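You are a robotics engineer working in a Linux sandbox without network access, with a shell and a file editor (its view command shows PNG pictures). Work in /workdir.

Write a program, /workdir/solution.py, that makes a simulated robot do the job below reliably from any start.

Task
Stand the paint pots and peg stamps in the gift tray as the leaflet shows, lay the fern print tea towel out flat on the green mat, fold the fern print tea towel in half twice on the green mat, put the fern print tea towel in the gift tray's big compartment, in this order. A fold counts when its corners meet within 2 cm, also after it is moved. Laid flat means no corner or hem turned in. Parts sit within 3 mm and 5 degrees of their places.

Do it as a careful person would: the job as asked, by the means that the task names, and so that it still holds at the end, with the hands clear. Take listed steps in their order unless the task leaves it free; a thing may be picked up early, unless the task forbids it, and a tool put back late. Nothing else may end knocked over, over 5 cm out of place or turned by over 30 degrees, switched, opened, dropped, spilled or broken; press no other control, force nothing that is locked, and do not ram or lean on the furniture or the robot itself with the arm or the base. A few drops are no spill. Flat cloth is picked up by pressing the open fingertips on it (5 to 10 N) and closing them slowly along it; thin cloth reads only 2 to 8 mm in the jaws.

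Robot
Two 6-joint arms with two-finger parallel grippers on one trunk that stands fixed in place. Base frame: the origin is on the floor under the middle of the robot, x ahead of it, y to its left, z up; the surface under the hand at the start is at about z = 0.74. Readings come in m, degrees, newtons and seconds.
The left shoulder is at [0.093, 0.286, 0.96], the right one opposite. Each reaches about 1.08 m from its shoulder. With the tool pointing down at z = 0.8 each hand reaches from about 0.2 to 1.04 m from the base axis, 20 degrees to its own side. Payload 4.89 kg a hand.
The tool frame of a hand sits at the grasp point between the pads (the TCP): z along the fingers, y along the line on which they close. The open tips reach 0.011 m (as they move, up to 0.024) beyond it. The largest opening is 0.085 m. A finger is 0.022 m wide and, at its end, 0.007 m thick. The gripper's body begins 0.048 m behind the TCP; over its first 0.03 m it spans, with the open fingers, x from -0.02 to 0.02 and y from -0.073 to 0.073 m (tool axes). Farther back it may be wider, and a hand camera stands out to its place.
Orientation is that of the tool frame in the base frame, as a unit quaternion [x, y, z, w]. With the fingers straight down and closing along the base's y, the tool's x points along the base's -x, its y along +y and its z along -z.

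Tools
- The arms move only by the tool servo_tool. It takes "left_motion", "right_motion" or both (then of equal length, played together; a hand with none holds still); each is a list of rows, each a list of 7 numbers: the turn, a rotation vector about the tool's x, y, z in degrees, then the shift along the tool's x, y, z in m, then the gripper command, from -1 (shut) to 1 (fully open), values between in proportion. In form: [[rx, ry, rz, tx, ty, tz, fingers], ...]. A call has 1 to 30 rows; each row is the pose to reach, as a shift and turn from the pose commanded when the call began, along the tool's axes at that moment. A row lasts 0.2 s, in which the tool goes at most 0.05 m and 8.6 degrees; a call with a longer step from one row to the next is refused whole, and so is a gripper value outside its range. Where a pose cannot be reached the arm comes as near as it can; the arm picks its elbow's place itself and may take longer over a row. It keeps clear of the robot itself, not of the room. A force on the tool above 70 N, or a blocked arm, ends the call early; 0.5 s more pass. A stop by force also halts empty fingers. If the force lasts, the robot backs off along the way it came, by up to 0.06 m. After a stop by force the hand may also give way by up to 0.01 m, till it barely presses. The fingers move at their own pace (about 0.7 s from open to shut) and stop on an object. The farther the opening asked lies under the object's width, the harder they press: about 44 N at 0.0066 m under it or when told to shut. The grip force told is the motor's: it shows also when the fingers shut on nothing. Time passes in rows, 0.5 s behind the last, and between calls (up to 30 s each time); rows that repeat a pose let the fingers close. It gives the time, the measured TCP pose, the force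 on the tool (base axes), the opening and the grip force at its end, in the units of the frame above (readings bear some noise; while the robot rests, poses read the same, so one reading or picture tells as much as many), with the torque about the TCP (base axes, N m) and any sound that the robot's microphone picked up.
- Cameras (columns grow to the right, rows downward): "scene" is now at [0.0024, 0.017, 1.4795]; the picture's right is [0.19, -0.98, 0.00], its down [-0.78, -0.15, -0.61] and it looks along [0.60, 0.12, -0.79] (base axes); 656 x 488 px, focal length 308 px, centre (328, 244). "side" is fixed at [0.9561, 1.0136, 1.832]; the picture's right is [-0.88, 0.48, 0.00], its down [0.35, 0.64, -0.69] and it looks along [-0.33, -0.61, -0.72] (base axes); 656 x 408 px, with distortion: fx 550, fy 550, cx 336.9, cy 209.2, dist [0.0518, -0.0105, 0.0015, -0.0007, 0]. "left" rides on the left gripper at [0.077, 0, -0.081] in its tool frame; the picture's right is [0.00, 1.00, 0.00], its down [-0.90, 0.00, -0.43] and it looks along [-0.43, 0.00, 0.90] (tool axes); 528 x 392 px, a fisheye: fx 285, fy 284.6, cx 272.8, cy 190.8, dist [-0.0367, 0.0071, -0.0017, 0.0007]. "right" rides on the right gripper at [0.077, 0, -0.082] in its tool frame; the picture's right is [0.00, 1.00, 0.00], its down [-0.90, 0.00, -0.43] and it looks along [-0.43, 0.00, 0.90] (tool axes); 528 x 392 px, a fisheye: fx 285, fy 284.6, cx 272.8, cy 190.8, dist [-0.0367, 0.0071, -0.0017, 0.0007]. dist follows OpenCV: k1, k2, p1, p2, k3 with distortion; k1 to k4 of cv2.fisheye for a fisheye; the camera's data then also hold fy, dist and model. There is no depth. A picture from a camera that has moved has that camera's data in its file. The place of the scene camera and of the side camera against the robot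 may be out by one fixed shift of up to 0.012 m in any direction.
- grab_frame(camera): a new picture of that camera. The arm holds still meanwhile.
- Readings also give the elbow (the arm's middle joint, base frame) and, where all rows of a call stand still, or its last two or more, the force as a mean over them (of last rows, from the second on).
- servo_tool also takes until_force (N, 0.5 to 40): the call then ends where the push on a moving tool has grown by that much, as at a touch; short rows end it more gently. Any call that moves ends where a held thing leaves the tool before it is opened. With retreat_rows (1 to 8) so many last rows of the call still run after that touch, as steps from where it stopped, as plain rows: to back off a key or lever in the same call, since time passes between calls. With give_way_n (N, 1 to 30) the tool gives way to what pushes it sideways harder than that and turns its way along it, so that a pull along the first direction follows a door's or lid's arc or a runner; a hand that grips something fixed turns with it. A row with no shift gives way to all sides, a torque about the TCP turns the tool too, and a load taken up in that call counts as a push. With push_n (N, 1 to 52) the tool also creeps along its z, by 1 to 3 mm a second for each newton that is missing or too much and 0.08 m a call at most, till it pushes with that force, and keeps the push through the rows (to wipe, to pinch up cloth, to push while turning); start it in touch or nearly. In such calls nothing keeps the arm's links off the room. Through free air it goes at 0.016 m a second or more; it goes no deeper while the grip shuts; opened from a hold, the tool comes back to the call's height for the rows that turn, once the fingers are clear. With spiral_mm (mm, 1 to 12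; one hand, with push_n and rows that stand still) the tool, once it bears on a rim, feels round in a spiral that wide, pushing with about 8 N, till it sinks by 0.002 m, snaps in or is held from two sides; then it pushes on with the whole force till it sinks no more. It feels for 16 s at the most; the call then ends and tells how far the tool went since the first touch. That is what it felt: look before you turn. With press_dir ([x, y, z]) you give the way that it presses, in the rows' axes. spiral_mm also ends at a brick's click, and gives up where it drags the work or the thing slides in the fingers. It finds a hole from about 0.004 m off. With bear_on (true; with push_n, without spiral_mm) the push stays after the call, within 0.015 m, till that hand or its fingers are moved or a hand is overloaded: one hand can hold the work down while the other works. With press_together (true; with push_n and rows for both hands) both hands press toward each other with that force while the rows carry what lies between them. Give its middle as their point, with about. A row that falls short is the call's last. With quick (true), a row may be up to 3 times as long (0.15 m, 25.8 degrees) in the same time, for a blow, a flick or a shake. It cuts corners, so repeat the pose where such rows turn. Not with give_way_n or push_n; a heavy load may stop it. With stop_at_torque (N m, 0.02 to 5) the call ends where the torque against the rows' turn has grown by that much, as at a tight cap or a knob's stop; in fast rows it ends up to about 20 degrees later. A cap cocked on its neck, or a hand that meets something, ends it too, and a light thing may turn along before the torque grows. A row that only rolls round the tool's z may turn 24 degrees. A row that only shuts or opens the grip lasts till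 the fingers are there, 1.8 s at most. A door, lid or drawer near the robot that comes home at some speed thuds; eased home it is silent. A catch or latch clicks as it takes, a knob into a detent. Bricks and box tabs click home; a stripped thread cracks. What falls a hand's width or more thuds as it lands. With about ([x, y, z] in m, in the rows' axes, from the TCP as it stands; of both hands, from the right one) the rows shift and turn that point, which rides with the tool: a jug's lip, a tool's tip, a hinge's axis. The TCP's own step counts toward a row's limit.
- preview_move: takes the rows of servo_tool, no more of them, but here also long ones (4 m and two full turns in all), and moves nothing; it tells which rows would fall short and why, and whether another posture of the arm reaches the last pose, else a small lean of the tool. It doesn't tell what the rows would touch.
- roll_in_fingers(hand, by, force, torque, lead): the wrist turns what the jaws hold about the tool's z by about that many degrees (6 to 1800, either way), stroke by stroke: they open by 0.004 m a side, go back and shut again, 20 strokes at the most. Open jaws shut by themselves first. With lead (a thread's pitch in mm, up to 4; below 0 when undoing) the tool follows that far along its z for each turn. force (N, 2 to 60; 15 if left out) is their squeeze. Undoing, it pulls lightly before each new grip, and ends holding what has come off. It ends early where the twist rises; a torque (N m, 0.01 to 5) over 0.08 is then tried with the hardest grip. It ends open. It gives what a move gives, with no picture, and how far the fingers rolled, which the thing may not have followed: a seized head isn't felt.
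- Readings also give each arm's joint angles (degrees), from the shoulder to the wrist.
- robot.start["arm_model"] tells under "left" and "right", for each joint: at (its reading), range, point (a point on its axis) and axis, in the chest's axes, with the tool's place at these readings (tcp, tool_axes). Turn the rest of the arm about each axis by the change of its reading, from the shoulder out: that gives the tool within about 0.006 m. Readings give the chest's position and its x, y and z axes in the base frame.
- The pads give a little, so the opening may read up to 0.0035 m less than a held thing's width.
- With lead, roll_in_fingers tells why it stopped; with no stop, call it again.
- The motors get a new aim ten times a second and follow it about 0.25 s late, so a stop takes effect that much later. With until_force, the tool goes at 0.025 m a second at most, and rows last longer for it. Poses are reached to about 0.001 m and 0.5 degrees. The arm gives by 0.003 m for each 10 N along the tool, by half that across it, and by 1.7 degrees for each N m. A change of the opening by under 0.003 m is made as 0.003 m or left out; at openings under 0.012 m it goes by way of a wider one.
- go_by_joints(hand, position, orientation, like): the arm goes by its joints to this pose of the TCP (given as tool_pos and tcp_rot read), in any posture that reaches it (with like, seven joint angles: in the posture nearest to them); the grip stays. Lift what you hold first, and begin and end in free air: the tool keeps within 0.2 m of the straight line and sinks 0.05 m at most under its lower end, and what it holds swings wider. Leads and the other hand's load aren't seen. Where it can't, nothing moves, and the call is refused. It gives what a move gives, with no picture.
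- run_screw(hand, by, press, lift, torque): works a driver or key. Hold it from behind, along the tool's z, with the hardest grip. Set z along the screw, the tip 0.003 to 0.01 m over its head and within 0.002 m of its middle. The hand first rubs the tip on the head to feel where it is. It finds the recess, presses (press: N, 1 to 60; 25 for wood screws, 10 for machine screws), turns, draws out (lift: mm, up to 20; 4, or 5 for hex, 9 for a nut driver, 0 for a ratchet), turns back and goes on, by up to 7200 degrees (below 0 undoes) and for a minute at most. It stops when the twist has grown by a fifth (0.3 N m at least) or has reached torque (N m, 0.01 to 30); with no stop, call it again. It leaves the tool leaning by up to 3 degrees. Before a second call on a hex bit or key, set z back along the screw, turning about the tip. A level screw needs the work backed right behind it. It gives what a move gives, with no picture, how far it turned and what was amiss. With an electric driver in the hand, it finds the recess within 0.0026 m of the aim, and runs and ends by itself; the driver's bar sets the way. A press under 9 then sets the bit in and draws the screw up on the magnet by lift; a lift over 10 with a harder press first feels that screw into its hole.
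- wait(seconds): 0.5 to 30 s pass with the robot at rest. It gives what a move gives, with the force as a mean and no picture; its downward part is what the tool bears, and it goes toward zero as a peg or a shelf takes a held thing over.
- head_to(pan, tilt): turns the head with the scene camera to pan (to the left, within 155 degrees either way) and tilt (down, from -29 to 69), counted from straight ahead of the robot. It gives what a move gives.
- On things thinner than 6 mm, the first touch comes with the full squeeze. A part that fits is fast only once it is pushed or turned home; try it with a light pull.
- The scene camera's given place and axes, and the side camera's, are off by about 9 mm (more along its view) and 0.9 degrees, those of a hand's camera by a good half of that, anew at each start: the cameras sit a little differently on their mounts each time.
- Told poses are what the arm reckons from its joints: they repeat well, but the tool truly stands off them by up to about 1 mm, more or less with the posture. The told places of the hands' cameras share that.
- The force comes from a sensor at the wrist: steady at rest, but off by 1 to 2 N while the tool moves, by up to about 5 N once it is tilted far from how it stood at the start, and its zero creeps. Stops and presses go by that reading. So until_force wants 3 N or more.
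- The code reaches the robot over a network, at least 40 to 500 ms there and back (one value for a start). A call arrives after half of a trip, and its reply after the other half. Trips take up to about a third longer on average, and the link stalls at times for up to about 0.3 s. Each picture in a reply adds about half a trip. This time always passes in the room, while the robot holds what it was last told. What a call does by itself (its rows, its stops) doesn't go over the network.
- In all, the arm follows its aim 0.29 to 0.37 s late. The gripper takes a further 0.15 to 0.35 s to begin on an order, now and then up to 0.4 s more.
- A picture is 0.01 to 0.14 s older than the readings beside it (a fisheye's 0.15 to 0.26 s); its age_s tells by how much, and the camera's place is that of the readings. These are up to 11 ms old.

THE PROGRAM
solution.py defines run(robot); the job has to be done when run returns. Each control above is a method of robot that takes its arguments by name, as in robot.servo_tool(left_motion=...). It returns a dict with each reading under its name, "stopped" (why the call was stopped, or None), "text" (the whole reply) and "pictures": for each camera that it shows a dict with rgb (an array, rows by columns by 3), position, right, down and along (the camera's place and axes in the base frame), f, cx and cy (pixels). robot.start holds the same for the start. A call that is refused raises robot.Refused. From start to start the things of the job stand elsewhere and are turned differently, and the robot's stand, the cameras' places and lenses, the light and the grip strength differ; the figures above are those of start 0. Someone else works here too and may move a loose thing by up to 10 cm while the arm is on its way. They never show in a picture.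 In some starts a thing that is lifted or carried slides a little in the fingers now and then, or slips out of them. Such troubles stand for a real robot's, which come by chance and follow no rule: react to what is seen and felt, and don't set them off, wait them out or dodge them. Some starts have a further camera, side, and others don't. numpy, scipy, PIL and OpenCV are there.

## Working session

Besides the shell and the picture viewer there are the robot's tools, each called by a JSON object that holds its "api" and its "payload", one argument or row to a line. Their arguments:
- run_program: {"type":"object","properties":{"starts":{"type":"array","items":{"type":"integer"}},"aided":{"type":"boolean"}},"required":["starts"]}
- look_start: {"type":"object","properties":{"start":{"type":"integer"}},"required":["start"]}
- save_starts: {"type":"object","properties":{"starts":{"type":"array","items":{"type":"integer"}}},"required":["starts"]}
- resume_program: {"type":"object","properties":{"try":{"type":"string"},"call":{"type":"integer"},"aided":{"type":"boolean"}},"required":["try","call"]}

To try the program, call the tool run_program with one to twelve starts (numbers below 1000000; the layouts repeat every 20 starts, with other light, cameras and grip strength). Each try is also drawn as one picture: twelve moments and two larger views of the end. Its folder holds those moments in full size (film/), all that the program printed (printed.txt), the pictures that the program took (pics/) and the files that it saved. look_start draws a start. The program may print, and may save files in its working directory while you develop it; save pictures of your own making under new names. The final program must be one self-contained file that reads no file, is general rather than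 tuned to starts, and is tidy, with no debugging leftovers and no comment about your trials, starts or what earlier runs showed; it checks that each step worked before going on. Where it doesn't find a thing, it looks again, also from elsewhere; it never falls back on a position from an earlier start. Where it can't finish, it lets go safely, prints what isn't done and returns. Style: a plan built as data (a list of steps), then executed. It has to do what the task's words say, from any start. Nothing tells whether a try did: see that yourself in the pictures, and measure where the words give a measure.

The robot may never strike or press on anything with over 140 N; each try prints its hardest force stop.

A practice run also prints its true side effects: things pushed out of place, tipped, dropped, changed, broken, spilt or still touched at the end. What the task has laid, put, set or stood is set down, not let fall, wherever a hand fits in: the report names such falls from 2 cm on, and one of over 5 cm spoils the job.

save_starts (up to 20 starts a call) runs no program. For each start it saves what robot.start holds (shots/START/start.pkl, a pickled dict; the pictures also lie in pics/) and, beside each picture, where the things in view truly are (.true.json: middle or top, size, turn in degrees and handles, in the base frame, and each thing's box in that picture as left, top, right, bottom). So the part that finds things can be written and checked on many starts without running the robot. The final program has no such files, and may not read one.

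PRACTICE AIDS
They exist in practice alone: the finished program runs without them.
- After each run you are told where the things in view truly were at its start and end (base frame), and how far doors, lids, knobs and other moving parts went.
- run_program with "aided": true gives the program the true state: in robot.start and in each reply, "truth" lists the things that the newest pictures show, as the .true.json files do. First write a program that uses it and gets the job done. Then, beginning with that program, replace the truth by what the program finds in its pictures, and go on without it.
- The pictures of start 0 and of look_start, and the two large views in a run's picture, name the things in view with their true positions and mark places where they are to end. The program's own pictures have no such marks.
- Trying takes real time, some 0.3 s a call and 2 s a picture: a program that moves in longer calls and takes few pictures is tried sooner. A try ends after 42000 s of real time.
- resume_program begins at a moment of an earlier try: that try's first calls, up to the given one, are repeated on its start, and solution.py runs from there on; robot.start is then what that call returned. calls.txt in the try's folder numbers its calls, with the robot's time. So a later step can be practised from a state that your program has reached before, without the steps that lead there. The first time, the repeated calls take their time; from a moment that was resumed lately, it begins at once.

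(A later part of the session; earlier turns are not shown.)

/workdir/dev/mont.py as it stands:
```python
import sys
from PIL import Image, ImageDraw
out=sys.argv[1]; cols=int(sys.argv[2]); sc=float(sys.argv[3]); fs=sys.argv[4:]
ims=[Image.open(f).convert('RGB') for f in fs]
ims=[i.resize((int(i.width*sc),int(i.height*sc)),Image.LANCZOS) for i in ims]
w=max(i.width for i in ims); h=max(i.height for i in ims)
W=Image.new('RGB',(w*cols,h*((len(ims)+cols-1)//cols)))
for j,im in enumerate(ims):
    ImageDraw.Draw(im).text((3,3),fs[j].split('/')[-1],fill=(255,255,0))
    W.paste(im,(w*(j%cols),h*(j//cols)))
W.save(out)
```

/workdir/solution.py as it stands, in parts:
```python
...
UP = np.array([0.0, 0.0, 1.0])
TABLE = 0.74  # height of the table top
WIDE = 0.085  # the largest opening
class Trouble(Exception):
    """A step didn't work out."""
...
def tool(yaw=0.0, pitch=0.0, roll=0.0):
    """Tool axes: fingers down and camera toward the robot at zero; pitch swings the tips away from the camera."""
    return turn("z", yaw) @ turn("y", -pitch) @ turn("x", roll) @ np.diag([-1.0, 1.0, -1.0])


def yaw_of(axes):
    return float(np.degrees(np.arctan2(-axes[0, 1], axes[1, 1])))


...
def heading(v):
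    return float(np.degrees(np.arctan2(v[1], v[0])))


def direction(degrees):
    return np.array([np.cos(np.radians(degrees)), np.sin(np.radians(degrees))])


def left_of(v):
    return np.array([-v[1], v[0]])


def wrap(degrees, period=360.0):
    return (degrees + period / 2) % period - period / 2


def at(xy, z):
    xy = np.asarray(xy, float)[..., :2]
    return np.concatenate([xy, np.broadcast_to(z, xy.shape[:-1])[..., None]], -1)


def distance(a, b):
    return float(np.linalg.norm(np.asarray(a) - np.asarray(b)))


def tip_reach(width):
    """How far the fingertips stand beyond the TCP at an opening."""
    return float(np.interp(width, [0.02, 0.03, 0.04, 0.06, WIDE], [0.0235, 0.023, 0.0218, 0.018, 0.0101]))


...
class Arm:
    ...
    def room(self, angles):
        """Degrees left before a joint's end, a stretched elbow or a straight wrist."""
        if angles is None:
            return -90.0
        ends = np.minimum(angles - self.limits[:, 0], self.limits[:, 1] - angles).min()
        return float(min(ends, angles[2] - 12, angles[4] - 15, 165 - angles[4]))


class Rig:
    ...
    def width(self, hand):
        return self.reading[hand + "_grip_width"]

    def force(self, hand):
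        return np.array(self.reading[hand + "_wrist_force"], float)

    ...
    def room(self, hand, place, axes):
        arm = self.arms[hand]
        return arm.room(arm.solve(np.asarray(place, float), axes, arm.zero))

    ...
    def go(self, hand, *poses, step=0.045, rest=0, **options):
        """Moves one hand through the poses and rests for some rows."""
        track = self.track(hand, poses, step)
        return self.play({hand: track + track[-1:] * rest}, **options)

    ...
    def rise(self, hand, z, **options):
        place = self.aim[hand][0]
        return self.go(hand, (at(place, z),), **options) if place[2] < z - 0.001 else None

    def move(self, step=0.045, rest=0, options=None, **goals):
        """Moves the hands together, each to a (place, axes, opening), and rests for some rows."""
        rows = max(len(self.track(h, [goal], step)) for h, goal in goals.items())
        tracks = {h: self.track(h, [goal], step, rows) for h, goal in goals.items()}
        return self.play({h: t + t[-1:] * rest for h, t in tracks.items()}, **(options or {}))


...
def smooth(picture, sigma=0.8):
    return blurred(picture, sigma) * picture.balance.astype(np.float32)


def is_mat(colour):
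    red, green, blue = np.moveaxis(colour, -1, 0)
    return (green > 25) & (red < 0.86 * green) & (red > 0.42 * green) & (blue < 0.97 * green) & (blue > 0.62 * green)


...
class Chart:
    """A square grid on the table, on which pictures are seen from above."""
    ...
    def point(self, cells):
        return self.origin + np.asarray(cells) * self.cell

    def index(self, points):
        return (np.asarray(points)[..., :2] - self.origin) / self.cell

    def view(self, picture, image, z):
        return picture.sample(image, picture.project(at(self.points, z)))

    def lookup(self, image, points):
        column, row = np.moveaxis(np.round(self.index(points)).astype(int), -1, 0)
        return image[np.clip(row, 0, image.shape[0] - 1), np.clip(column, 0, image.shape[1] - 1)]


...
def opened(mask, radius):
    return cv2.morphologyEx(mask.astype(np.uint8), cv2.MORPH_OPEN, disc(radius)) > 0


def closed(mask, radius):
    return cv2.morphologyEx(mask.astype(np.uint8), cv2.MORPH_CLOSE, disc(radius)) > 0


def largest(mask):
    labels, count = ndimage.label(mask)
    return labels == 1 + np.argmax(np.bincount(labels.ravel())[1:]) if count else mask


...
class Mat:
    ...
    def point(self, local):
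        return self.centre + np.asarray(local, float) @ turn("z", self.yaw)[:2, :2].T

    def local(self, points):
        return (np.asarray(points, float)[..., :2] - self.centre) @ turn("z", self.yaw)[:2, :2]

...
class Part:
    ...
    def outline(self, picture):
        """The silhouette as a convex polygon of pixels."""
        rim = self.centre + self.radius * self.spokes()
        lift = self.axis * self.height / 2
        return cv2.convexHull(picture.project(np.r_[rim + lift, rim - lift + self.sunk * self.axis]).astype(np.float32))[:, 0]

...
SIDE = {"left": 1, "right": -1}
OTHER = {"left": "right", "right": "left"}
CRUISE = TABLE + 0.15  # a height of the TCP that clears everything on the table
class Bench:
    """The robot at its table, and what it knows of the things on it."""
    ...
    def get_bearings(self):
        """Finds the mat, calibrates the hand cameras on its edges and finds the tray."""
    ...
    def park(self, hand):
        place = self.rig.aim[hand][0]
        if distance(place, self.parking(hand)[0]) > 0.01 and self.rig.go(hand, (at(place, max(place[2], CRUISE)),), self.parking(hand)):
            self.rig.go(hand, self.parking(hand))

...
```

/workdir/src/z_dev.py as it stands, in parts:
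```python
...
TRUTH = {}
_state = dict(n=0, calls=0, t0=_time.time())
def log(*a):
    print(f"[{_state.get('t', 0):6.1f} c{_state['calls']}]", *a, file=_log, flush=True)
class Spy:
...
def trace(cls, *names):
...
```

```bash
cd /workdir && cat src/base0.py; for f in exp/e3.py exp/e4.py exp/e5.py; do echo "# $f"; cat $f; done; ls runs; ls runs/011_start4 runs/011_start4/pics
```

```text
import numpy as np, time, json
import cv2
from scipy.spatial.transform import Rotation as Rot

HANDS = ('left', 'right')
DOWN = np.diag([-1.0, 1.0, -1.0])
def rz(d): return Rot.from_euler('z', d, degrees=True).as_matrix()
def ry(d): return Rot.from_euler('y', d, degrees=True).as_matrix()
def rx(d): return Rot.from_euler('x', d, degrees=True).as_matrix()
def tool(yaw=0.0, pitch=0.0, roll=0.0):
    return rz(yaw) @ ry(-pitch) @ rx(roll) @ DOWN
def gcmd(w): return float(np.clip(w / 0.085 * 2 - 1, -1, 1))

class Rig:
    def __init__(s, robot):
        s.r = robot; s.last = robot.start
        if 'left_tool_pos' not in s.last: s.last = robot.wait(seconds=0.5)
        s.cmd = {h: s.pose(h) for h in HANDS}
        s.w = {h: (s.last[h + '_grip_width'] if s.last[h + '_finger_force'] < 5 else 0.0) for h in HANDS}
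        s.truth = {}
    def pose(s, h):
        return np.array(s.last[h + '_tool_pos']), Rot.from_quat(s.last[h + '_tcp_rot']).as_matrix()
    def play(s, tracks, **kw):
        n = max(len(t) for t in tracks.values())
        tracks = {h: t + [t[-1]] * (n - len(t)) for h, t in tracks.items()}
        for i in range(0, n, 30):
            args = {}
            for h, t in tracks.items():
                p0, M0 = s.cmd[h]
                args[h + '_motion'] = [[*map(float, Rot.from_matrix(M0.T @ M).as_rotvec(degrees=True)), *map(float, M0.T @ (p - p0)), gcmd(w)] for p, M, w in t[i:i + 30]]
            t0 = time.time()
            s.last = s.r.servo_tool(**args, **kw)
            for h, t in tracks.items():
                p, M, w = t[i:i + 30][-1]; s.w[h] = w
                pm, Mm = s.pose(h)
                off = np.linalg.norm(pm - p)
                s.cmd[h] = (pm, Mm) if (s.last['stopped'] or kw.get('push_n') or off > 0.002) else (p, M)
                print(f"  {h} t={s.last['t']} real={time.time()-t0:.1f} pos={np.round(pm,4).tolist()} off={off*1000:.1f} w={s.last[h+'_grip_width']} ff={s.last[h+'_finger_force']} F={s.last[h+'_wrist_force']} {s.last['stopped'] or ''}")
            if s.last['stopped']: break
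        return s.last
    def move(s, step=0.04, turn=8.0, rows=1, opts={}, **goal):
        n = rows; D = {}
        for h, g in goal.items():
            p0, M0 = s.cmd[h]
            p = p0 if g[0] is None else np.array(g[0], float); M = M0 if len(g) < 2 or g[1] is None else g[1]
            w = s.w[h] if len(g) < 3 else g[2]
            rv = Rot.from_matrix(M0.T @ M).as_rotvec()
            n = int(max(n, np.ceil(np.linalg.norm(p - p0) / step), np.ceil(np.degrees(np.linalg.norm(rv)) / turn)))
            D[h] = (p0, M0, p, rv, s.w[h], w)
        return s.play({h: [(p0 + (p - p0) * k / n, M0 @ Rot.from_rotvec(rv * k / n).as_matrix(), w0 + (w - w0) * k / n) for k in range(1, n + 1)] for h, (p0, M0, p, rv, w0, w) in D.items()}, **opts)
    def pic(s, c):
        r = s.r.grab_frame(camera=c)
        tr = r.get('truth')
        if tr:
            for t in (tr['things'] if isinstance(tr, dict) else tr): s.truth[t['name']] = t
        return r['pictures'][c]
    def towel(s, *cams):
        for c in cams or ['scene']: s.pic(c)
        t = s.truth['fern print tea towel']
        C = np.array(t['own_corners'])
        print('TOWEL', t['own_corners'], 'open', t['lies_open'], 'top', t['top_z'], 'sides', np.round(np.linalg.norm(C - np.roll(C, -1, 0), axis=1), 3).tolist(), {k: v for k, v in t.items() if k not in ('own_corners', 'lies_open', 'top_z', 'corners', 'name', 'box', 'centre')})
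        return C
    def pinch(s, h, xy, yaw, w=0.04, z=0.74, push=7, rows=8):
        M = tool(yaw)
        s.move(**{h: ([xy[0], xy[1], z + 0.10], M, w)})
        s.move(**{h: ([xy[0], xy[1], z + 0.035], M, w)}, step=0.02)
        s.move(**{h: ([xy[0], xy[1], z + 0.005], M, w)}, step=0.004, opts=dict(until_force=4))
        s.move(**{h: (None, None, w)}, rows=3, opts=dict(push_n=push))
        s.move(**{h: (None, None, 0.0)}, rows=rows, opts=dict(push_n=push))
        s.move(**{h: (None, None, 0.0)}, rows=3)

    def pinch2(s, push=7, rows=6, z=0.74, **g):
        s.move(**{h: ([a[0][0], a[0][1], z + 0.09], a[1], a[2]) for h, a in g.items()})
        s.move(**{h: ([a[0][0], a[0][1], z + 0.029], a[1], a[2]) for h, a in g.items()}, step=0.02)
        s.move(**{h: (None,) for h in g}, rows=4, opts=dict(push_n=push))
        s.move(**{h: (None, None, 0.0) for h in g}, rows=rows, opts=dict(push_n=push))
    def path(s, opts={}, **g):
        s.play({h: [(np.array(p, float), M, w) for p, M, w in t] for h, t in g.items()}, **opts)
    def pinch1(s, h, xy, M, w=0.04, push=7, rows=1, z=0.74, above=0.09):
        tip = np.interp(w, [0, 0.02, 0.03, 0.04, 0.06, 0.085], [0.0236, 0.0235, 0.023, 0.0218, 0.018, 0.0101])
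        s.move(**{h: ([xy[0], xy[1], z + above], M, w)})
        s.move(**{h: ([xy[0], xy[1], z + tip + 0.004], M, w)}, step=0.025)
        s.move(**{h: (None,)}, rows=3, opts=dict(push_n=push))
        s.move(**{h: (None, None, 0.0)}, rows=rows, opts=dict(push_n=push))
        return s.last[h + '_grip_width'] > 0.0005
# exp/e3.py
def run(robot):
    r = Rig(robot)
    h='left'
    r.move(left=([0.48, 0.27, 0.85], tool(0), 0.04))
    print('air'); r.move(left=(None, None, 0.0)); r.move(left=(None, None, 0.0))
    for w in (0.085, 0.06, 0.04, 0.03, 0.02, 0.01, 0.0):
        print('touch', w)
        r.move(left=([0.48, 0.27, 0.78], tool(0), w), rows=4)
        r.move(left=([0.48, 0.27, 0.745], tool(0), w), step=0.004, opts=dict(until_force=3))
        r.move(left=(None,), rows=4, opts=dict(push_n=7))
    for rows in (1, 3, 8, 14):
        print('rows', rows)
        r.move(left=([0.48, 0.27, 0.78], tool(0), 0.04), rows=4)
        r.move(left=([0.48, 0.27, 0.765], tool(0), 0.04))
        r.move(left=(None,), rows=4, opts=dict(push_n=7))
        r.move(left=(None, None, 0.0), rows=rows, opts=dict(push_n=7))
        print(r.last['text'].split('left_tool_pos')[0], r.last['text'].split('head pan')[1])
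        r.move(left=(None, None, 0.0), rows=2)
        r.move(left=([0.48, 0.27, 0.78], tool(0), 0.0), rows=2)
# exp/e4.py
def run(robot):
    r = Rig(robot)
    r.w['left'] = 0.0
    r.move(left=([0.60, -0.12, 1.20],), step=0.04)
    r.move(left=([0.58, 0.27, 0.80],), step=0.03)
    r.move(left=([0.58, 0.30, 0.775],), step=0.02)
    r.move(right=([0.60, 0.02, 1.0], tool(0, -20), 0.085))
    r.towel('right', 'scene')
# exp/e5.py
def run(robot):
    r = Rig(robot)
    r.w['left'] = 0.0
    r.move(left=([0.42, 0.26, 0.775],))
    C = r.towel('right')
    r.pinch1('right', C[0][:2] + 0.028 * np.array([-0.82, -0.57]), tool(35), 0.035, rows=7)
    r.towel('right')
    r.move(left=([0.50, 0.25, 0.9], tool(20)),right=([0.54, 0.05, 0.9], tool(0)), step=0.03)
    r.move(left=([0.66, 0.195, 1.12], tool(0)), right=([0.66, -0.055, 1.12], tool(-45)), step=0.03)
    r.towel('scene')
    for k in range(1, 7):
        r.move(left=([0.66, 0.195+0.005*k, 1.12],), right=([0.66, -0.055-0.005*k, 1.12],), rows=3)
        if abs(r.last['left_wrist_force'][1] - r.last['right_wrist_force'][1]) > 5: break
    r.towel('scene')
    yl, yr = r.cmd['left'][0][1] - 0.004, r.cmd['right'][0][1] + 0.004
    r.move(left=([0.77, yl, 1.09],), right=([0.77, yr, 1.09],), step=0.03)
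    r.towel('scene')
    r.move(left=([0.49, yl, 0.80],), right=([0.49, yr, 0.80],), step=0.03)
    r.move(left=([0.44, yl, 0.772],), right=([0.44, yr, 0.772],), step=0.02)
    r.towel('left', 'right')
    r.move(right=(None, None, 0.04), left=(None, None, 0.04))
    r.move(right=([0.44, yr - 0.01, 0.85],), left=([0.44, yl + 0.01, 0.85],), step=0.03)
    r.move(right=([0.60, 0.07, 1.0], tool(0, -20), 0.085), left=([0.45, 0.42, 0.95],))
    r.towel('right', 'scene')
002_start0
003_start4
004_start4
005_start4
006_start4
007_start4
008_start4
009_start4
010_start4
011_start4
012_start1
012_start11
012_start13
012_start17
012_start19
012_start8
013_start1
013_start17
014_start17
015_start0
015_start2
015_start3
015_start5
015_start7
015_start9
016_start10
016_start2
016_start6
016_start9
runs/011_start4:
calls.txt
film
film.png
pics
printed.txt
solution.py

runs/011_start4/pics:
048_right.json
048_right.png
055_right.json
055_right.png
058_scene.json
058_scene.png
066_scene.json
066_scene.png
068_scene.json
068_scene.png
071_left.json
071_left.png
072_right.json
072_right.png
077_right.json
077_right.png
078_scene.json
078_scene.png
```

View /workdir/start0/pics/000_scene.png

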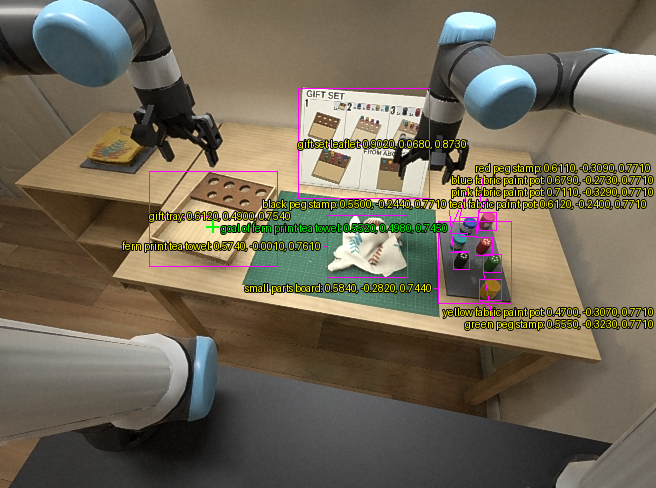

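```bash
cd /workdir && python dev/mont.py dev/m.png 3 0.8 runs/011_start4/pics/048_right.png runs/011_start4/pics/055_right.png runs/011_start4/pics/058_scene.png runs/011_start4/pics/068_scene.png runs/011_start4/pics/071_left.png runs/011_start4/pics/077_right.png; cat runs/011_start4/printed.txt | cut -c1-220 | tail -40
```

```text
  left t=58.7 real=2.4 pos=[0.4199, 0.2595, 0.7745] off=0.7 w=0.0015 ff=31.9 F=[0.2, -0.3, -0.3] 
TOWEL [[0.554, 0.141, 0.741], [0.468, -0.097, 0.757], [0.607, 0.001, 0.741], [0.402, 0.261, 0.746]] open 0.48 top 0.78 sides [0.254, 0.171, 0.331, 0.194] {}
  right t=60.7 real=4.6 pos=[0.5307, 0.1249, 0.8299] off=0.4 w=0.0352 ff=0.1 F=[-0.3, 0.0, 1.1] 
  right t=61.9 real=3.1 pos=[0.5312, 0.1251, 0.7654] off=1.0 w=0.0352 ff=0.0 F=[-0.9, -0.1, 0.3] 
  right t=63.2 real=3.3 pos=[0.5314, 0.1255, 0.7639] off=2.6 w=0.0352 ff=1.0 F=[-2.3, -1.2, 8.8] 
  right t=71.6 real=29.9 pos=[0.5303, 0.126, 0.7651] off=1.7 w=0.0027 ff=4.9 F=[-2.4, 1.6, 6.4] 
TOWEL [[0.554, 0.145, 0.741], [0.469, -0.097, 0.757], [0.607, 0.002, 0.741], [0.404, 0.261, 0.746]] open 0.47 top 0.781 sides [0.257, 0.171, 0.329, 0.19] {}
  left t=74.2 real=9.4 pos=[0.5011, 0.2459, 0.9005] off=4.3 w=0.0015 ff=31.6 F=[4.7, -15.7, -0.4] 
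  right t=74.2 real=9.4 pos=[0.5386, 0.0549, 0.897] off=5.9 w=0.002 ff=31.5 F=[-4.5, 15.4, -0.3] 
  left t=76.5 real=8.1 pos=[0.6359, 0.2032, 1.087] off=41.7 w=0.0015 ff=31.9 F=[-0.2, -0.4, 0.0] stopped in row 9 (right hand): the held thing left the tool; the commanded pose is now the measured one
  right t=76.5 real=8.1 pos=[0.6439, -0.0415, 1.0882] off=38.1 w=0.0 ff=25.6 F=[-0.5, 0.2, 0.4] stopped in row 9 (right hand): the held thing left the tool; the commanded pose is now the measured one
TOWEL [[0.739, 0.145, 0.828], [0.629, 0.076, 0.741], [0.668, 0.184, 0.741], [0.629, 0.214, 1.062]] open 0.18 top 1.074 sides [0.156, 0.115, 0.325, 0.268] {}
  left t=77.9 real=3.3 pos=[0.6598, 0.2004, 1.12] off=0.4 w=0.0015 ff=31.9 F=[0.2, 0.0, -0.7] 
  right t=77.9 real=3.3 pos=[0.6597, -0.0597, 1.1198] off=0.5 w=0.0 ff=26.1 F=[-0.4, 0.2, 0.3] 
  left t=79.1 real=3.0 pos=[0.6598, 0.2047, 1.1199] off=0.4 w=0.0015 ff=31.9 F=[0.2, -0.4, -0.3] 
  right t=79.1 real=3.0 pos=[0.6603, -0.0649, 1.1197] off=0.4 w=0.0 ff=26.5 F=[-0.9, -0.2, 0.1] 
  left t=80.4 real=2.9 pos=[0.6599, 0.2103, 1.1204] off=0.5 w=0.0015 ff=31.6 F=[0.4, -0.3, 0.3] 
  right t=80.4 real=2.9 pos=[0.6603, -0.0699, 1.1198] off=0.4 w=0.0 ff=25.4 F=[-0.7, 0.0, 0.4] 
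  left t=81.6 real=2.8 pos=[0.6603, 0.2147, 1.1205] off=0.7 w=0.0015 ff=32.0 F=[0.0, -0.5, -0.4] 
  right t=81.6 real=2.8 pos=[0.6598, -0.0755, 1.1196] off=0.7 w=0.0 ff=25.5 F=[0.0, 0.2, 0.3] 
  left t=82.9 real=3.0 pos=[0.6593, 0.22, 1.1203] off=0.8 w=0.0015 ff=31.2 F=[0.4, -0.9, -0.1] 
  right t=82.9 real=3.0 pos=[0.6599, -0.0802, 1.1199] off=0.2 w=0.0 ff=25.7 F=[-0.5, 0.5, 0.1] 
  left t=84.1 real=2.9 pos=[0.6593, 0.2252, 1.1201] off=0.7 w=0.0015 ff=31.7 F=[0.4, -0.2, -0.4] 
  right t=84.1 real=2.9 pos=[0.6598, -0.0845, 1.1197] off=0.6 w=0.0 ff=25.4 F=[-1.0, 0.6, 0.9] 
TOWEL [[0.641, 0.295, 0.842], [0.632, 0.064, 0.741], [0.669, 0.183, 0.741], [0.649, 0.238, 1.095]] open 0.17 top 1.107 sides [0.252, 0.125, 0.359, 0.259] {}
  left t=85.7 real=3.7 pos=[0.77, 0.2213, 1.0906] off=0.7 w=0.0015 ff=31.2 F=[0.1, -0.1, 0.2] 
  right t=85.7 real=3.7 pos=[0.7699, -0.0809, 1.09] off=0.1 w=0.0 ff=26.0 F=[-1.2, 0.3, -0.2] 
TOWEL [[0.81, 0.275, 0.808], [0.628, 0.061, 0.741], [0.678, 0.175, 0.741], [0.762, 0.233, 1.065]] open 0.22 top 1.077 sides [0.289, 0.124, 0.34, 0.265] {}
  left t=89.2 real=10.0 pos=[0.49, 0.2204, 0.7996] off=0.7 w=0.0015 ff=32.0 F=[0.9, -0.2, 0.2] 
  right t=89.2 real=10.0 pos=[0.4899, -0.0809, 0.799] off=1.0 w=0.0 ff=26.1 F=[-0.6, 0.2, 0.1] 
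  left t=90.5 real=4.2 pos=[0.4399, 0.221, 0.7719] off=0.1 w=0.0015 ff=32.3 F=[0.7, -0.4, 0.9] 
  right t=90.5 real=4.2 pos=[0.4396, -0.0805, 0.772] off=0.6 w=0.0 ff=25.7 F=[0.0, -0.2, 0.3] 
TOWEL [[0.676, 0.252, 0.742], [0.583, 0.072, 0.741], [0.635, 0.185, 0.741], [0.427, 0.234, 0.747]] open 0.24 top 0.795 sides [0.203, 0.124, 0.214, 0.25] {}
  right t=92.1 real=5.8 pos=[0.44, -0.0807, 0.7718] off=0.4 w=0.04 ff=0.1 F=[0.0, 0.2, 0.3] 
  left t=92.1 real=5.8 pos=[0.4399, 0.221, 0.7719] off=0.1 w=0.0405 ff=0.0 F=[0.4, -0.3, 0.2] 
  right t=93.4 real=3.2 pos=[0.4398, -0.0908, 0.8499] off=0.3 w=0.04 ff=0.1 F=[-0.8, 0.2, 0.4] 
  left t=93.4 real=3.2 pos=[0.4391, 0.2308, 0.85] off=0.9 w=0.0405 ff=0.0 F=[0.5, -0.1, -0.4] 
  right t=96.3 real=1.9 pos=[0.6001, 0.0691, 1.0001] off=0.9 w=0.0853 ff=0.0 F=[-1.7, 1.1, 1.3] 
  left t=96.3 real=1.9 pos=[0.4493, 0.4185, 0.9495] off=1.7 w=0.0405 ff=0.0 F=[0.5, 0.2, 0.0] 
TOWEL [[0.674, 0.255, 0.742], [0.583, 0.071, 0.741], [0.636, 0.185, 0.741], [0.414, 0.214, 0.756]] open 0.24 top 0.792 sides [0.205, 0.126, 0.224, 0.264] {}
```

View /workdir/dev/m.png

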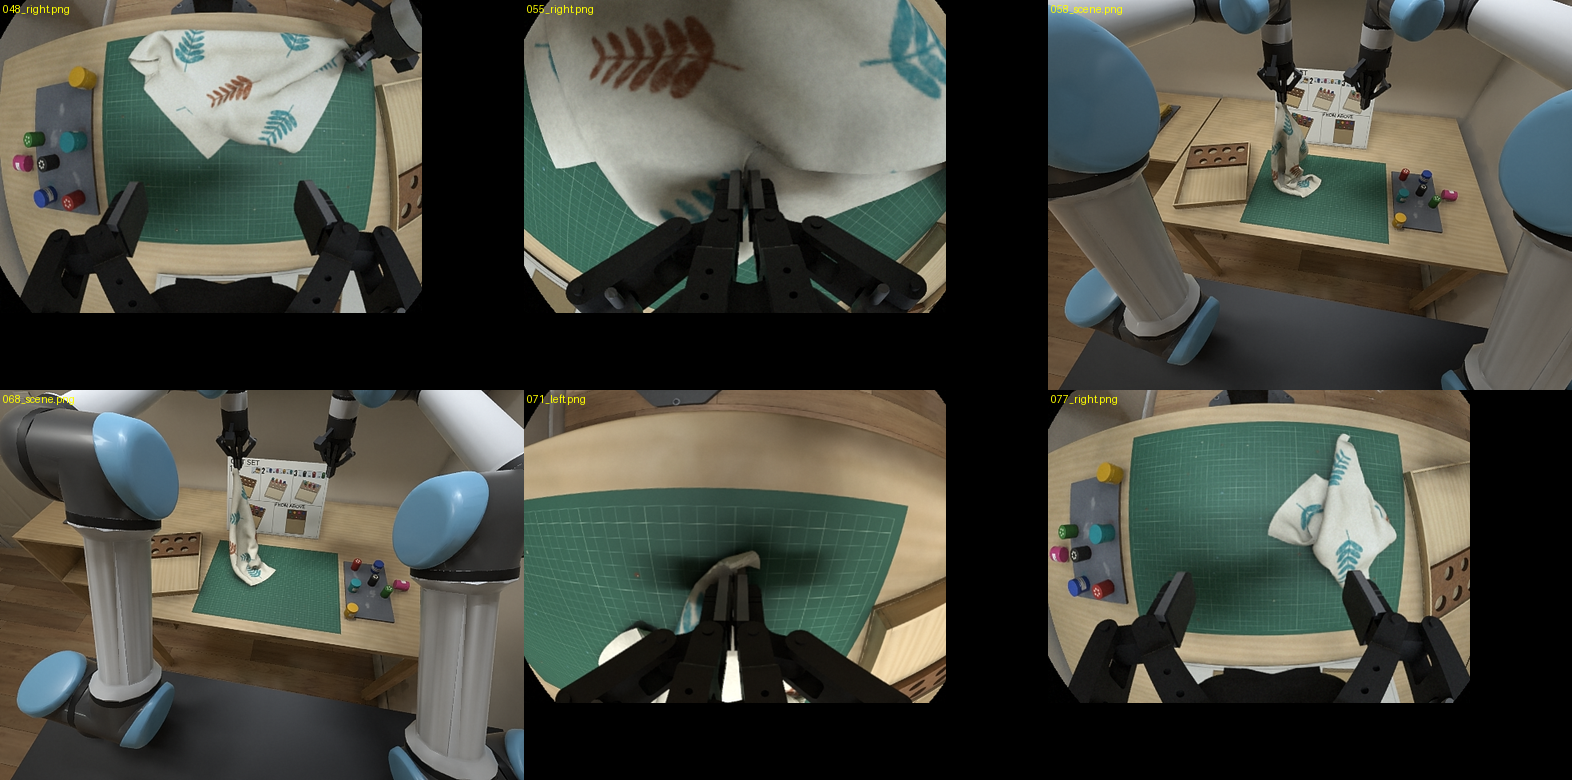

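```bash
cd /workdir && cat > src/i_towel.py <<'EOF'
# ---------------------------------------------------------------- seeing the towel

TOWEL = 0.31  # length of a side
PACE = 0.002  # spacing of an outline's points


def towel_mask(picture, chart, mat):
    """Where a picture shows the towel on a chart of the table top, and where it shows anything at all."""
    colour = chart.view(picture, smooth(picture, 0.6), TABLE)
    seen = chart.view(picture, picture.clear.astype(np.float32), TABLE) > 0.99
    red, green, blue = np.moveaxis(colour, -1, 0)
    on_mat = (np.abs(mat.local(chart.points)) < mat.half - 0.003).all(-1)
    bare = is_mat(colour)
    level = np.median(green[bare & on_mat & seen]) if (bare & on_mat & seen).any() else 80.0
    white = (green > 0.95 * level) & (red > 0.88 * green) & (red < 1.14 * green) & (blue > 0.82 * green) & (blue < 1.08 * green)
    teal = (red < 0.8 * green) & (blue > 0.98 * green) & (green > 0.6 * level)
    cloth = np.where(on_mat, ~bare & (colour.max(-1) > 0.4 * level), white | teal) & seen
    labels, count = ndimage.label(opened(closed(opened(cloth, 1), 1), 2))
    pieces = 1 + np.flatnonzero(ndimage.sum(white & on_mat, labels, 1 + np.arange(count)) * chart.cell ** 2 > 0.001)
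    return ndimage.binary_fill_holes(np.isin(labels, pieces)), seen


def resample(ring):
    """A closed line with its points evenly spaced."""
    ring = np.r_[ring, ring[:1]]
    steps = np.r_[0, np.cumsum(np.linalg.norm(np.diff(ring[:, :2], axis=0), axis=1))]
    marks = np.linspace(0, steps[-1], int(steps[-1] / PACE), endpoint=False)
    return np.stack([np.interp(marks, steps, column) for column in ring.T], -1)


def fit_line(points):
    """Middle, direction (from the first point to the last) and scatter of the line through points."""
    middle = points.mean(0)
    way = np.linalg.svd(points - middle, full_matrices=False)[2][0]
    way = way * np.sign(way @ (points[-1] - points[0]) + 1e-12)
    return middle, way, float(np.std((points - middle) @ left_of(way)))


class Corner:
    """A bend of the outline: its tip, the ways along both edges, and how unlike a bare corner of the towel it is."""

    def __init__(self, outline, index):
        self.index = index
        arcs = [outline.arc(index + way * 4, index + way * 20) for way in (1, -1)]
        (first, ahead, scatter), (second, behind, other_scatter) = (fit_line(arc[:, :2]) for arc in arcs)
        self.edges = {1: ahead, -1: behind}
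        self.angle = (heading(behind) - heading(ahead)) % 360
        self.inward = direction(heading(ahead) + self.angle / 2)
        self.tip = outline.points[index]
        if 25 < self.angle < 155:
            self.tip = first + ahead * ((second - first) @ left_of(behind)) / (ahead @ left_of(behind))
        self.height = max(float(np.mean(arc[:, 2])) for arc in arcs)
        self.flaw = (abs(self.angle - 90) / 15 + max(self.height - 0.003, 0) / 0.008 + max(scatter, other_scatter) / 0.002
                     + max(distance(self.tip, outline.points[index]) - 0.004, 0) / 0.005)


class Outline:
    """The towel's outline from above, anticlockwise, with the height of the edge from its shift between views."""

    def __init__(self, pictures, mat):
        chart = self.chart = Chart(mat.centre, mat.half + [0.028, 0.07], 0.0012)
        masks, seen = (np.array(layers) for layers in zip(*(towel_mask(p, chart, mat) for p in pictures)))
        self.mask = ndimage.binary_fill_holes(largest(2 * masks.sum(0) >= np.maximum(seen.sum(0), 1)))
        if self.mask.sum() * chart.cell ** 2 < 0.004:
            raise Trouble("the towel isn't to be seen")
        ring = max(cv2.findContours(self.mask.astype(np.uint8), cv2.RETR_EXTERNAL, cv2.CHAIN_APPROX_NONE)[0], key=len)[::-1, 0]
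        ring = resample(ndimage.gaussian_filter1d(chart.point(ring), 1.5, axis=0, mode="wrap"))
        tangents = np.roll(ring, -2, 0) - np.roll(ring, 2, 0)
        normals = tangents[:, ::-1] * [1, -1] / np.maximum(np.linalg.norm(tangents, axis=1, keepdims=True), 1e-9)
        cells = chart.index(ring)[:, ::-1].T
        shifts, slopes, weights = [], [], []
        for picture, mask, clear in zip(pictures, masks, seen):
            depth = ndimage.distance_transform_edt(mask) - ndimage.distance_transform_edt(~mask)
            shifts.append(ndimage.map_coordinates(depth - 0.5 * np.sign(depth), cells, order=1, mode="nearest") * chart.cell)
            slopes.append(((ring - picture.place[:2]) * normals).sum(1) / (picture.place[2] - TABLE))
            margin = chart.lookup(ndimage.distance_transform_edt(clear), ring) * chart.cell
            weights.append(margin > np.abs(shifts[-1]) + 0.004)
        shifts, slopes, weights = np.array(shifts), np.array(slopes), np.array(weights) + 1e-6
        shift, slope = (np.average(values, axis=0, weights=weights) for values in (shifts, slopes))
        moments = [ndimage.gaussian_filter1d((weights * (slopes - slope) * values).sum(0), 2, mode="wrap")
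                   for values in (shifts - shift, slopes - slope)]
        heights = np.clip(moments[0] / (moments[1] + 0.003), 0, 0.06)
        ring = resample(np.c_[ring + normals * (shift - heights * slope)[:, None], heights])
        self.points, self.heights = ring[:, :2], ring[:, 2]
        self.area = cv2.contourArea(self.points.astype(np.float32))
        self.centre = chart.points[self.mask].mean(0)
        self.corners = self.find_corners()

    def arc(self, first, last):
        """The points from one index to another, with their heights."""
        indices = np.arange(first, last, 1 if last > first else -1) % len(self.points)
        return np.c_[self.points[indices], self.heights[indices]]

    def find_corners(self):
        """The convex bends, the most corner-like first."""
        ahead, behind = (np.roll(self.points, way, 0) - self.points for way in (-8, 8))
        bend = ahead[:, 0] * behind[:, 1] - ahead[:, 1] * behind[:, 0]
        angles = np.degrees(np.arctan2(bend, (ahead * behind).sum(1))) % 360
        peaks = np.flatnonzero((angles == ndimage.minimum_filter1d(angles, 13, mode="wrap")) & (angles < 150))
        return sorted((Corner(self, index) for index in peaks), key=lambda corner: corner.flaw)

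    def hem(self, corner, way):
        """The outline from a corner on, as far as it runs nearly straight."""
        arc = self.arc(corner.index + way * 4, corner.index + way * 175)
        runs = arc[6:, :2] - arc[:-6, :2]
        chords = arc[3:-3, :2] - corner.tip + 0.03 * corner.edges[way]
        cosines = (runs * chords).sum(1) / np.linalg.norm(runs, axis=1) / np.linalg.norm(chords, axis=1)
        return arc[:np.argmax(np.r_[cosines, 0] < np.cos(np.radians(28))) + 3]
EOF
cat > src/j_cloth.py <<'EOF'
# ---------------------------------------------------------------- handling cloth

SPAN = 0.035  # the opening from which the fingers gather cloth
PRESS = 7.0  # newtons, with which they bear on it
INSET = 0.028  # from a corner's tip to where it is pinched
CAMERA = np.array([0.077, 0.0, -0.081])  # in the tool's frame
REST = TABLE + tip_reach(0.0) + 0.006  # the TCP's height with held cloth just on the mat


class Cloth:
    """Looks at the towel, pinches it, lifts it and lays it down."""

    def __init__(self, bench):
        self.bench, self.rig = bench, bench.rig
        self.held = set()

    def look(self, hand):
        """The towel's outline, from three places above the mat."""
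        rig, mat, pictures = self.rig, self.bench.mat, []
        if OTHER[hand] not in self.held:
            self.bench.park(OTHER[hand])
        rig.rise(hand, CRUISE)
        for ahead, aside in ((0.04, 0.18), (-0.18, 0.1), (0.0, -0.06 if OTHER[hand] not in self.held else -0.02)):
            for back in np.arange(0, 0.2, 0.02):
                axes = tool(0, np.degrees(np.arctan2(back - ahead, 0.4)) - 12)
                place = at(mat.point([ahead - back, SIDE[hand] * aside]), TABLE + 0.4) - axes @ CAMERA
                if rig.room(hand, place, axes) > 6:
                    break
            rig.go(hand, (place, axes, WIDE), rest=1)
            pictures.append(rig.picture(hand))
        return Outline(pictures, mat)

    def pinch(self, hand, spot, axes, span=SPAN):
        """Presses the open fingertips on the cloth and closes them along it."""
        rig = self.rig
        place = at(spot, TABLE) - tip_reach(span) * axes[:, 2]
        stopped = rig.go(hand, (place + 0.1 * UP, axes, span), (place + 0.022 * UP,))
        if stopped:
            raise Trouble("the hand doesn't get to the towel")
        rig.go(hand, (place + 0.003 * UP,), step=0.005, until_force=5)
        rig.go(hand, (None,), rest=1, push_n=PRESS)
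        rig.go(hand, *[(None, None, width) for width in np.linspace(span, 0, int(round(span / 0.005)) + 1)[1:]], push_n=PRESS)
        self.held.add(hand)
        self.check(None)

    def check(self, stopped):
        """Makes sure that a move went through with the cloth still in the fingers."""
        if any(self.rig.width(hand) < 0.0006 for hand in self.held):
            raise Trouble("the towel isn't in the fingers")
        if stopped:
            raise Trouble("a hand didn't get there with the towel")

    def release(self, *hands):
        """Opens the fingers and lifts them off."""
        rig = self.rig
        rig.move(rest=1, **{h: (None, None, SPAN + 0.005) for h in hands})
        rig.move(step=0.025, **{h: (rig.aim[h][0] - 0.06 * rig.aim[h][1][:, 2],) for h in hands})
        self.held -= set(hands)

    def ridge_yaw(self, hand, spot, way, wish=0.0):
        """Of the two yaws that close the fingers across a way, the one that suits the arm."""
        def merit(yaw):
            return min(self.rig.room(hand, at(spot, REST), tool(yaw)), 10) - abs(yaw - wish) / 90

        return max((wrap(heading(way)), wrap(heading(way) + 180)), key=merit)

    def trail(self, hand, inward):
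        """Lets the towel hang from one hand, and lays it along the mat toward that hand's side."""
        rig, mat, side = self.rig, self.bench.mat, SIDE[hand]
        place, axes = rig.aim[hand]
        yaw = yaw_of(axes) + wrap(-90 * side - heading(inward))
        yaw = wrap(yaw) if abs(wrap(yaw)) < 100 else wrap(yaw + 180)
        ahead = min(0.0, 0.68 - mat.centre[0])
        top = at(mat.point([ahead, -0.17 * side]), TABLE + 0.47)
        self.check(rig.go(hand, (at((place[:2] + top[:2]) / 2, TABLE + 0.3),), (top, tool(yaw)), step=0.035, rest=3))
        self.check(rig.go(hand, (at(mat.point([0, -0.12 * side]), TABLE + 0.41),), (at(mat.point([0, 0.2 * side]), TABLE + 0.08),),
                          (at(mat.point([0, 0.225 * side]), REST + 0.005),), step=0.03))
EOF
cat > src/z_dev2.py <<'EOF'
def draw_outline(o, pictures, name, marks=()):
    ims = [o.chart.view(p, p.rgb, TABLE) for p in pictures]
    im = np.ascontiguousarray(ims[0][..., ::-1]).copy()
    clear = o.chart.view(pictures[0], pictures[0].clear.astype(np.float32), TABLE) > 0.99
    for p, i in list(zip(pictures, ims))[1:]:
        c = o.chart.view(p, p.clear.astype(np.float32), TABLE) > 0.99
        im[c & ~clear] = i[..., ::-1][c & ~clear]; clear |= c
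    im = np.ascontiguousarray(im.transpose(1, 0, 2)[::-1, ::-1]); H, W = im.shape[:2]
    def px(p):
        c = o.chart.index(p); return int(round(W - 1 - c[1])), int(round(H - 1 - c[0]))
    for p, h in zip(o.points, o.heights):
        cv2.circle(im, px(p), 1, (255, 0, 0) if h < 0.004 else (0, 255, 255) if h < 0.008 else (0, 128, 255) if h < 0.015 else (0, 0, 255), -1)
    for c in o.corners:
        if c.flaw < 5:
            cv2.circle(im, px(c.tip), 3, (255, 0, 255), -1)
            cv2.putText(im, f'{c.flaw:.1f}', px(c.tip - 0.012 * c.inward), 0, 0.5, (255, 255, 255), 1, cv2.LINE_AA)
        if c.flaw < 2.5:
            for w in (1, -1): cv2.circle(im, px(o.hem(c, w)[-1, :2]), 4, (0, 255, 0), 1)
    t = TRUTH.get('fern print tea towel')
    for k, c in enumerate(t['own_corners'] if t else []):
        cv2.drawMarker(im, px(np.array(c[:2])), (0, 0, 0), cv2.MARKER_TILTED_CROSS, 9, 1)
        cv2.putText(im, f"{'abcd'[k]}{(c[2] - .74) * 1000:.0f}", px(np.array(c[:2]) + [-0.012, 0]), 0, 0.45, (0, 0, 160), 1, cv2.LINE_AA)
    for m in marks: cv2.drawMarker(im, px(m), (0, 0, 255), cv2.MARKER_CROSS, 12, 2)
    cv2.putText(im, f'area {o.area / TOWEL ** 2:.2f}', (W - 110, 14), 0, 0.5, (0, 0, 0), 1, cv2.LINE_AA)
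    cv2.imwrite(name, im)
def towel_truth():
    t = TRUTH.get('fern print tea towel')
    if not t: return ''
    C = np.array(t['own_corners'])
    return f"T {np.round(C * 1000).astype(int).tolist()} open {t['lies_open']} top {t['top_z']} sides {np.round(np.linalg.norm(C - np.roll(C, -1, 0), axis=1) * 1000).astype(int).tolist()}"
_outline_init = Outline.__init__
def _spy_outline(self, pictures, mat):
    _outline_init(self, pictures, mat); _state['o'] = _state.get('o', 0) + 1
    name = f"o{_state['o']:02d}"; draw_outline(self, pictures, name + '.png')
    _json.dump(dict(pics=[p.name for p in pictures], mat=[mat.centre.tolist(), mat.yaw, mat.half.tolist()]), open(name + '.json', 'w'))
    log(name, f'area {self.area / TOWEL ** 2:.2f}', [round(c.flaw, 1) for c in self.corners[:4]], towel_truth())
Outline.__init__ = _spy_outline
trace(Cloth, 'pinch', 'trail')
_check = Cloth.check
def _spy_check(self, stopped):
    log('   held', {h: (self.rig.width(h), self.rig.force(h).tolist()) for h in self.held}, stopped or ''); _check(self, stopped)
Cloth.check = _spy_check
EOF
cat > build.sh <<'EOF'
#!/bin/bash
# usage: build.sh exp/file.py  (dev build)
cd /workdir; cat src/[a-x]_*.py src/z_dev.py src/z_dev2.py $1 > solution.py; python -m py_compile solution.py && wc -l solution.py
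EOF
cat > exp/t1.py <<'EOF'
def run(robot):
    bench = Bench(Spy(robot)); cloth = Cloth(bench)
    bench.get_bearings(); log('mat', bench.mat.centre * 1000, bench.mat.yaw, bench.mat.half * 1000)
    for k in range(2):
        o = cloth.look('left' if k == 0 else OTHER[hand])
        c = o.corners[0]
        if k == 1:
            c = min(o.corners, key=lambda c: SIDE[hand] * c.tip[1]); cloth.release(hand)
        hand = 'left' if c.tip[1] > bench.mat.centre[1] else 'right'
        bench.park(OTHER[hand])
        spot = c.tip + INSET * c.inward
        try:
            cloth.pinch(hand, spot, tool(cloth.ridge_yaw(hand, spot, c.inward)))
            cloth.trail(hand, c.inward)
        except Trouble as e: print(e); break
    cloth.look(OTHER[hand])
    print('t', _state['t'], 'real', round(_time.time() - _state['t0']))
EOF
./build.sh exp/t1.py
```

```text
1465 solution.py
```

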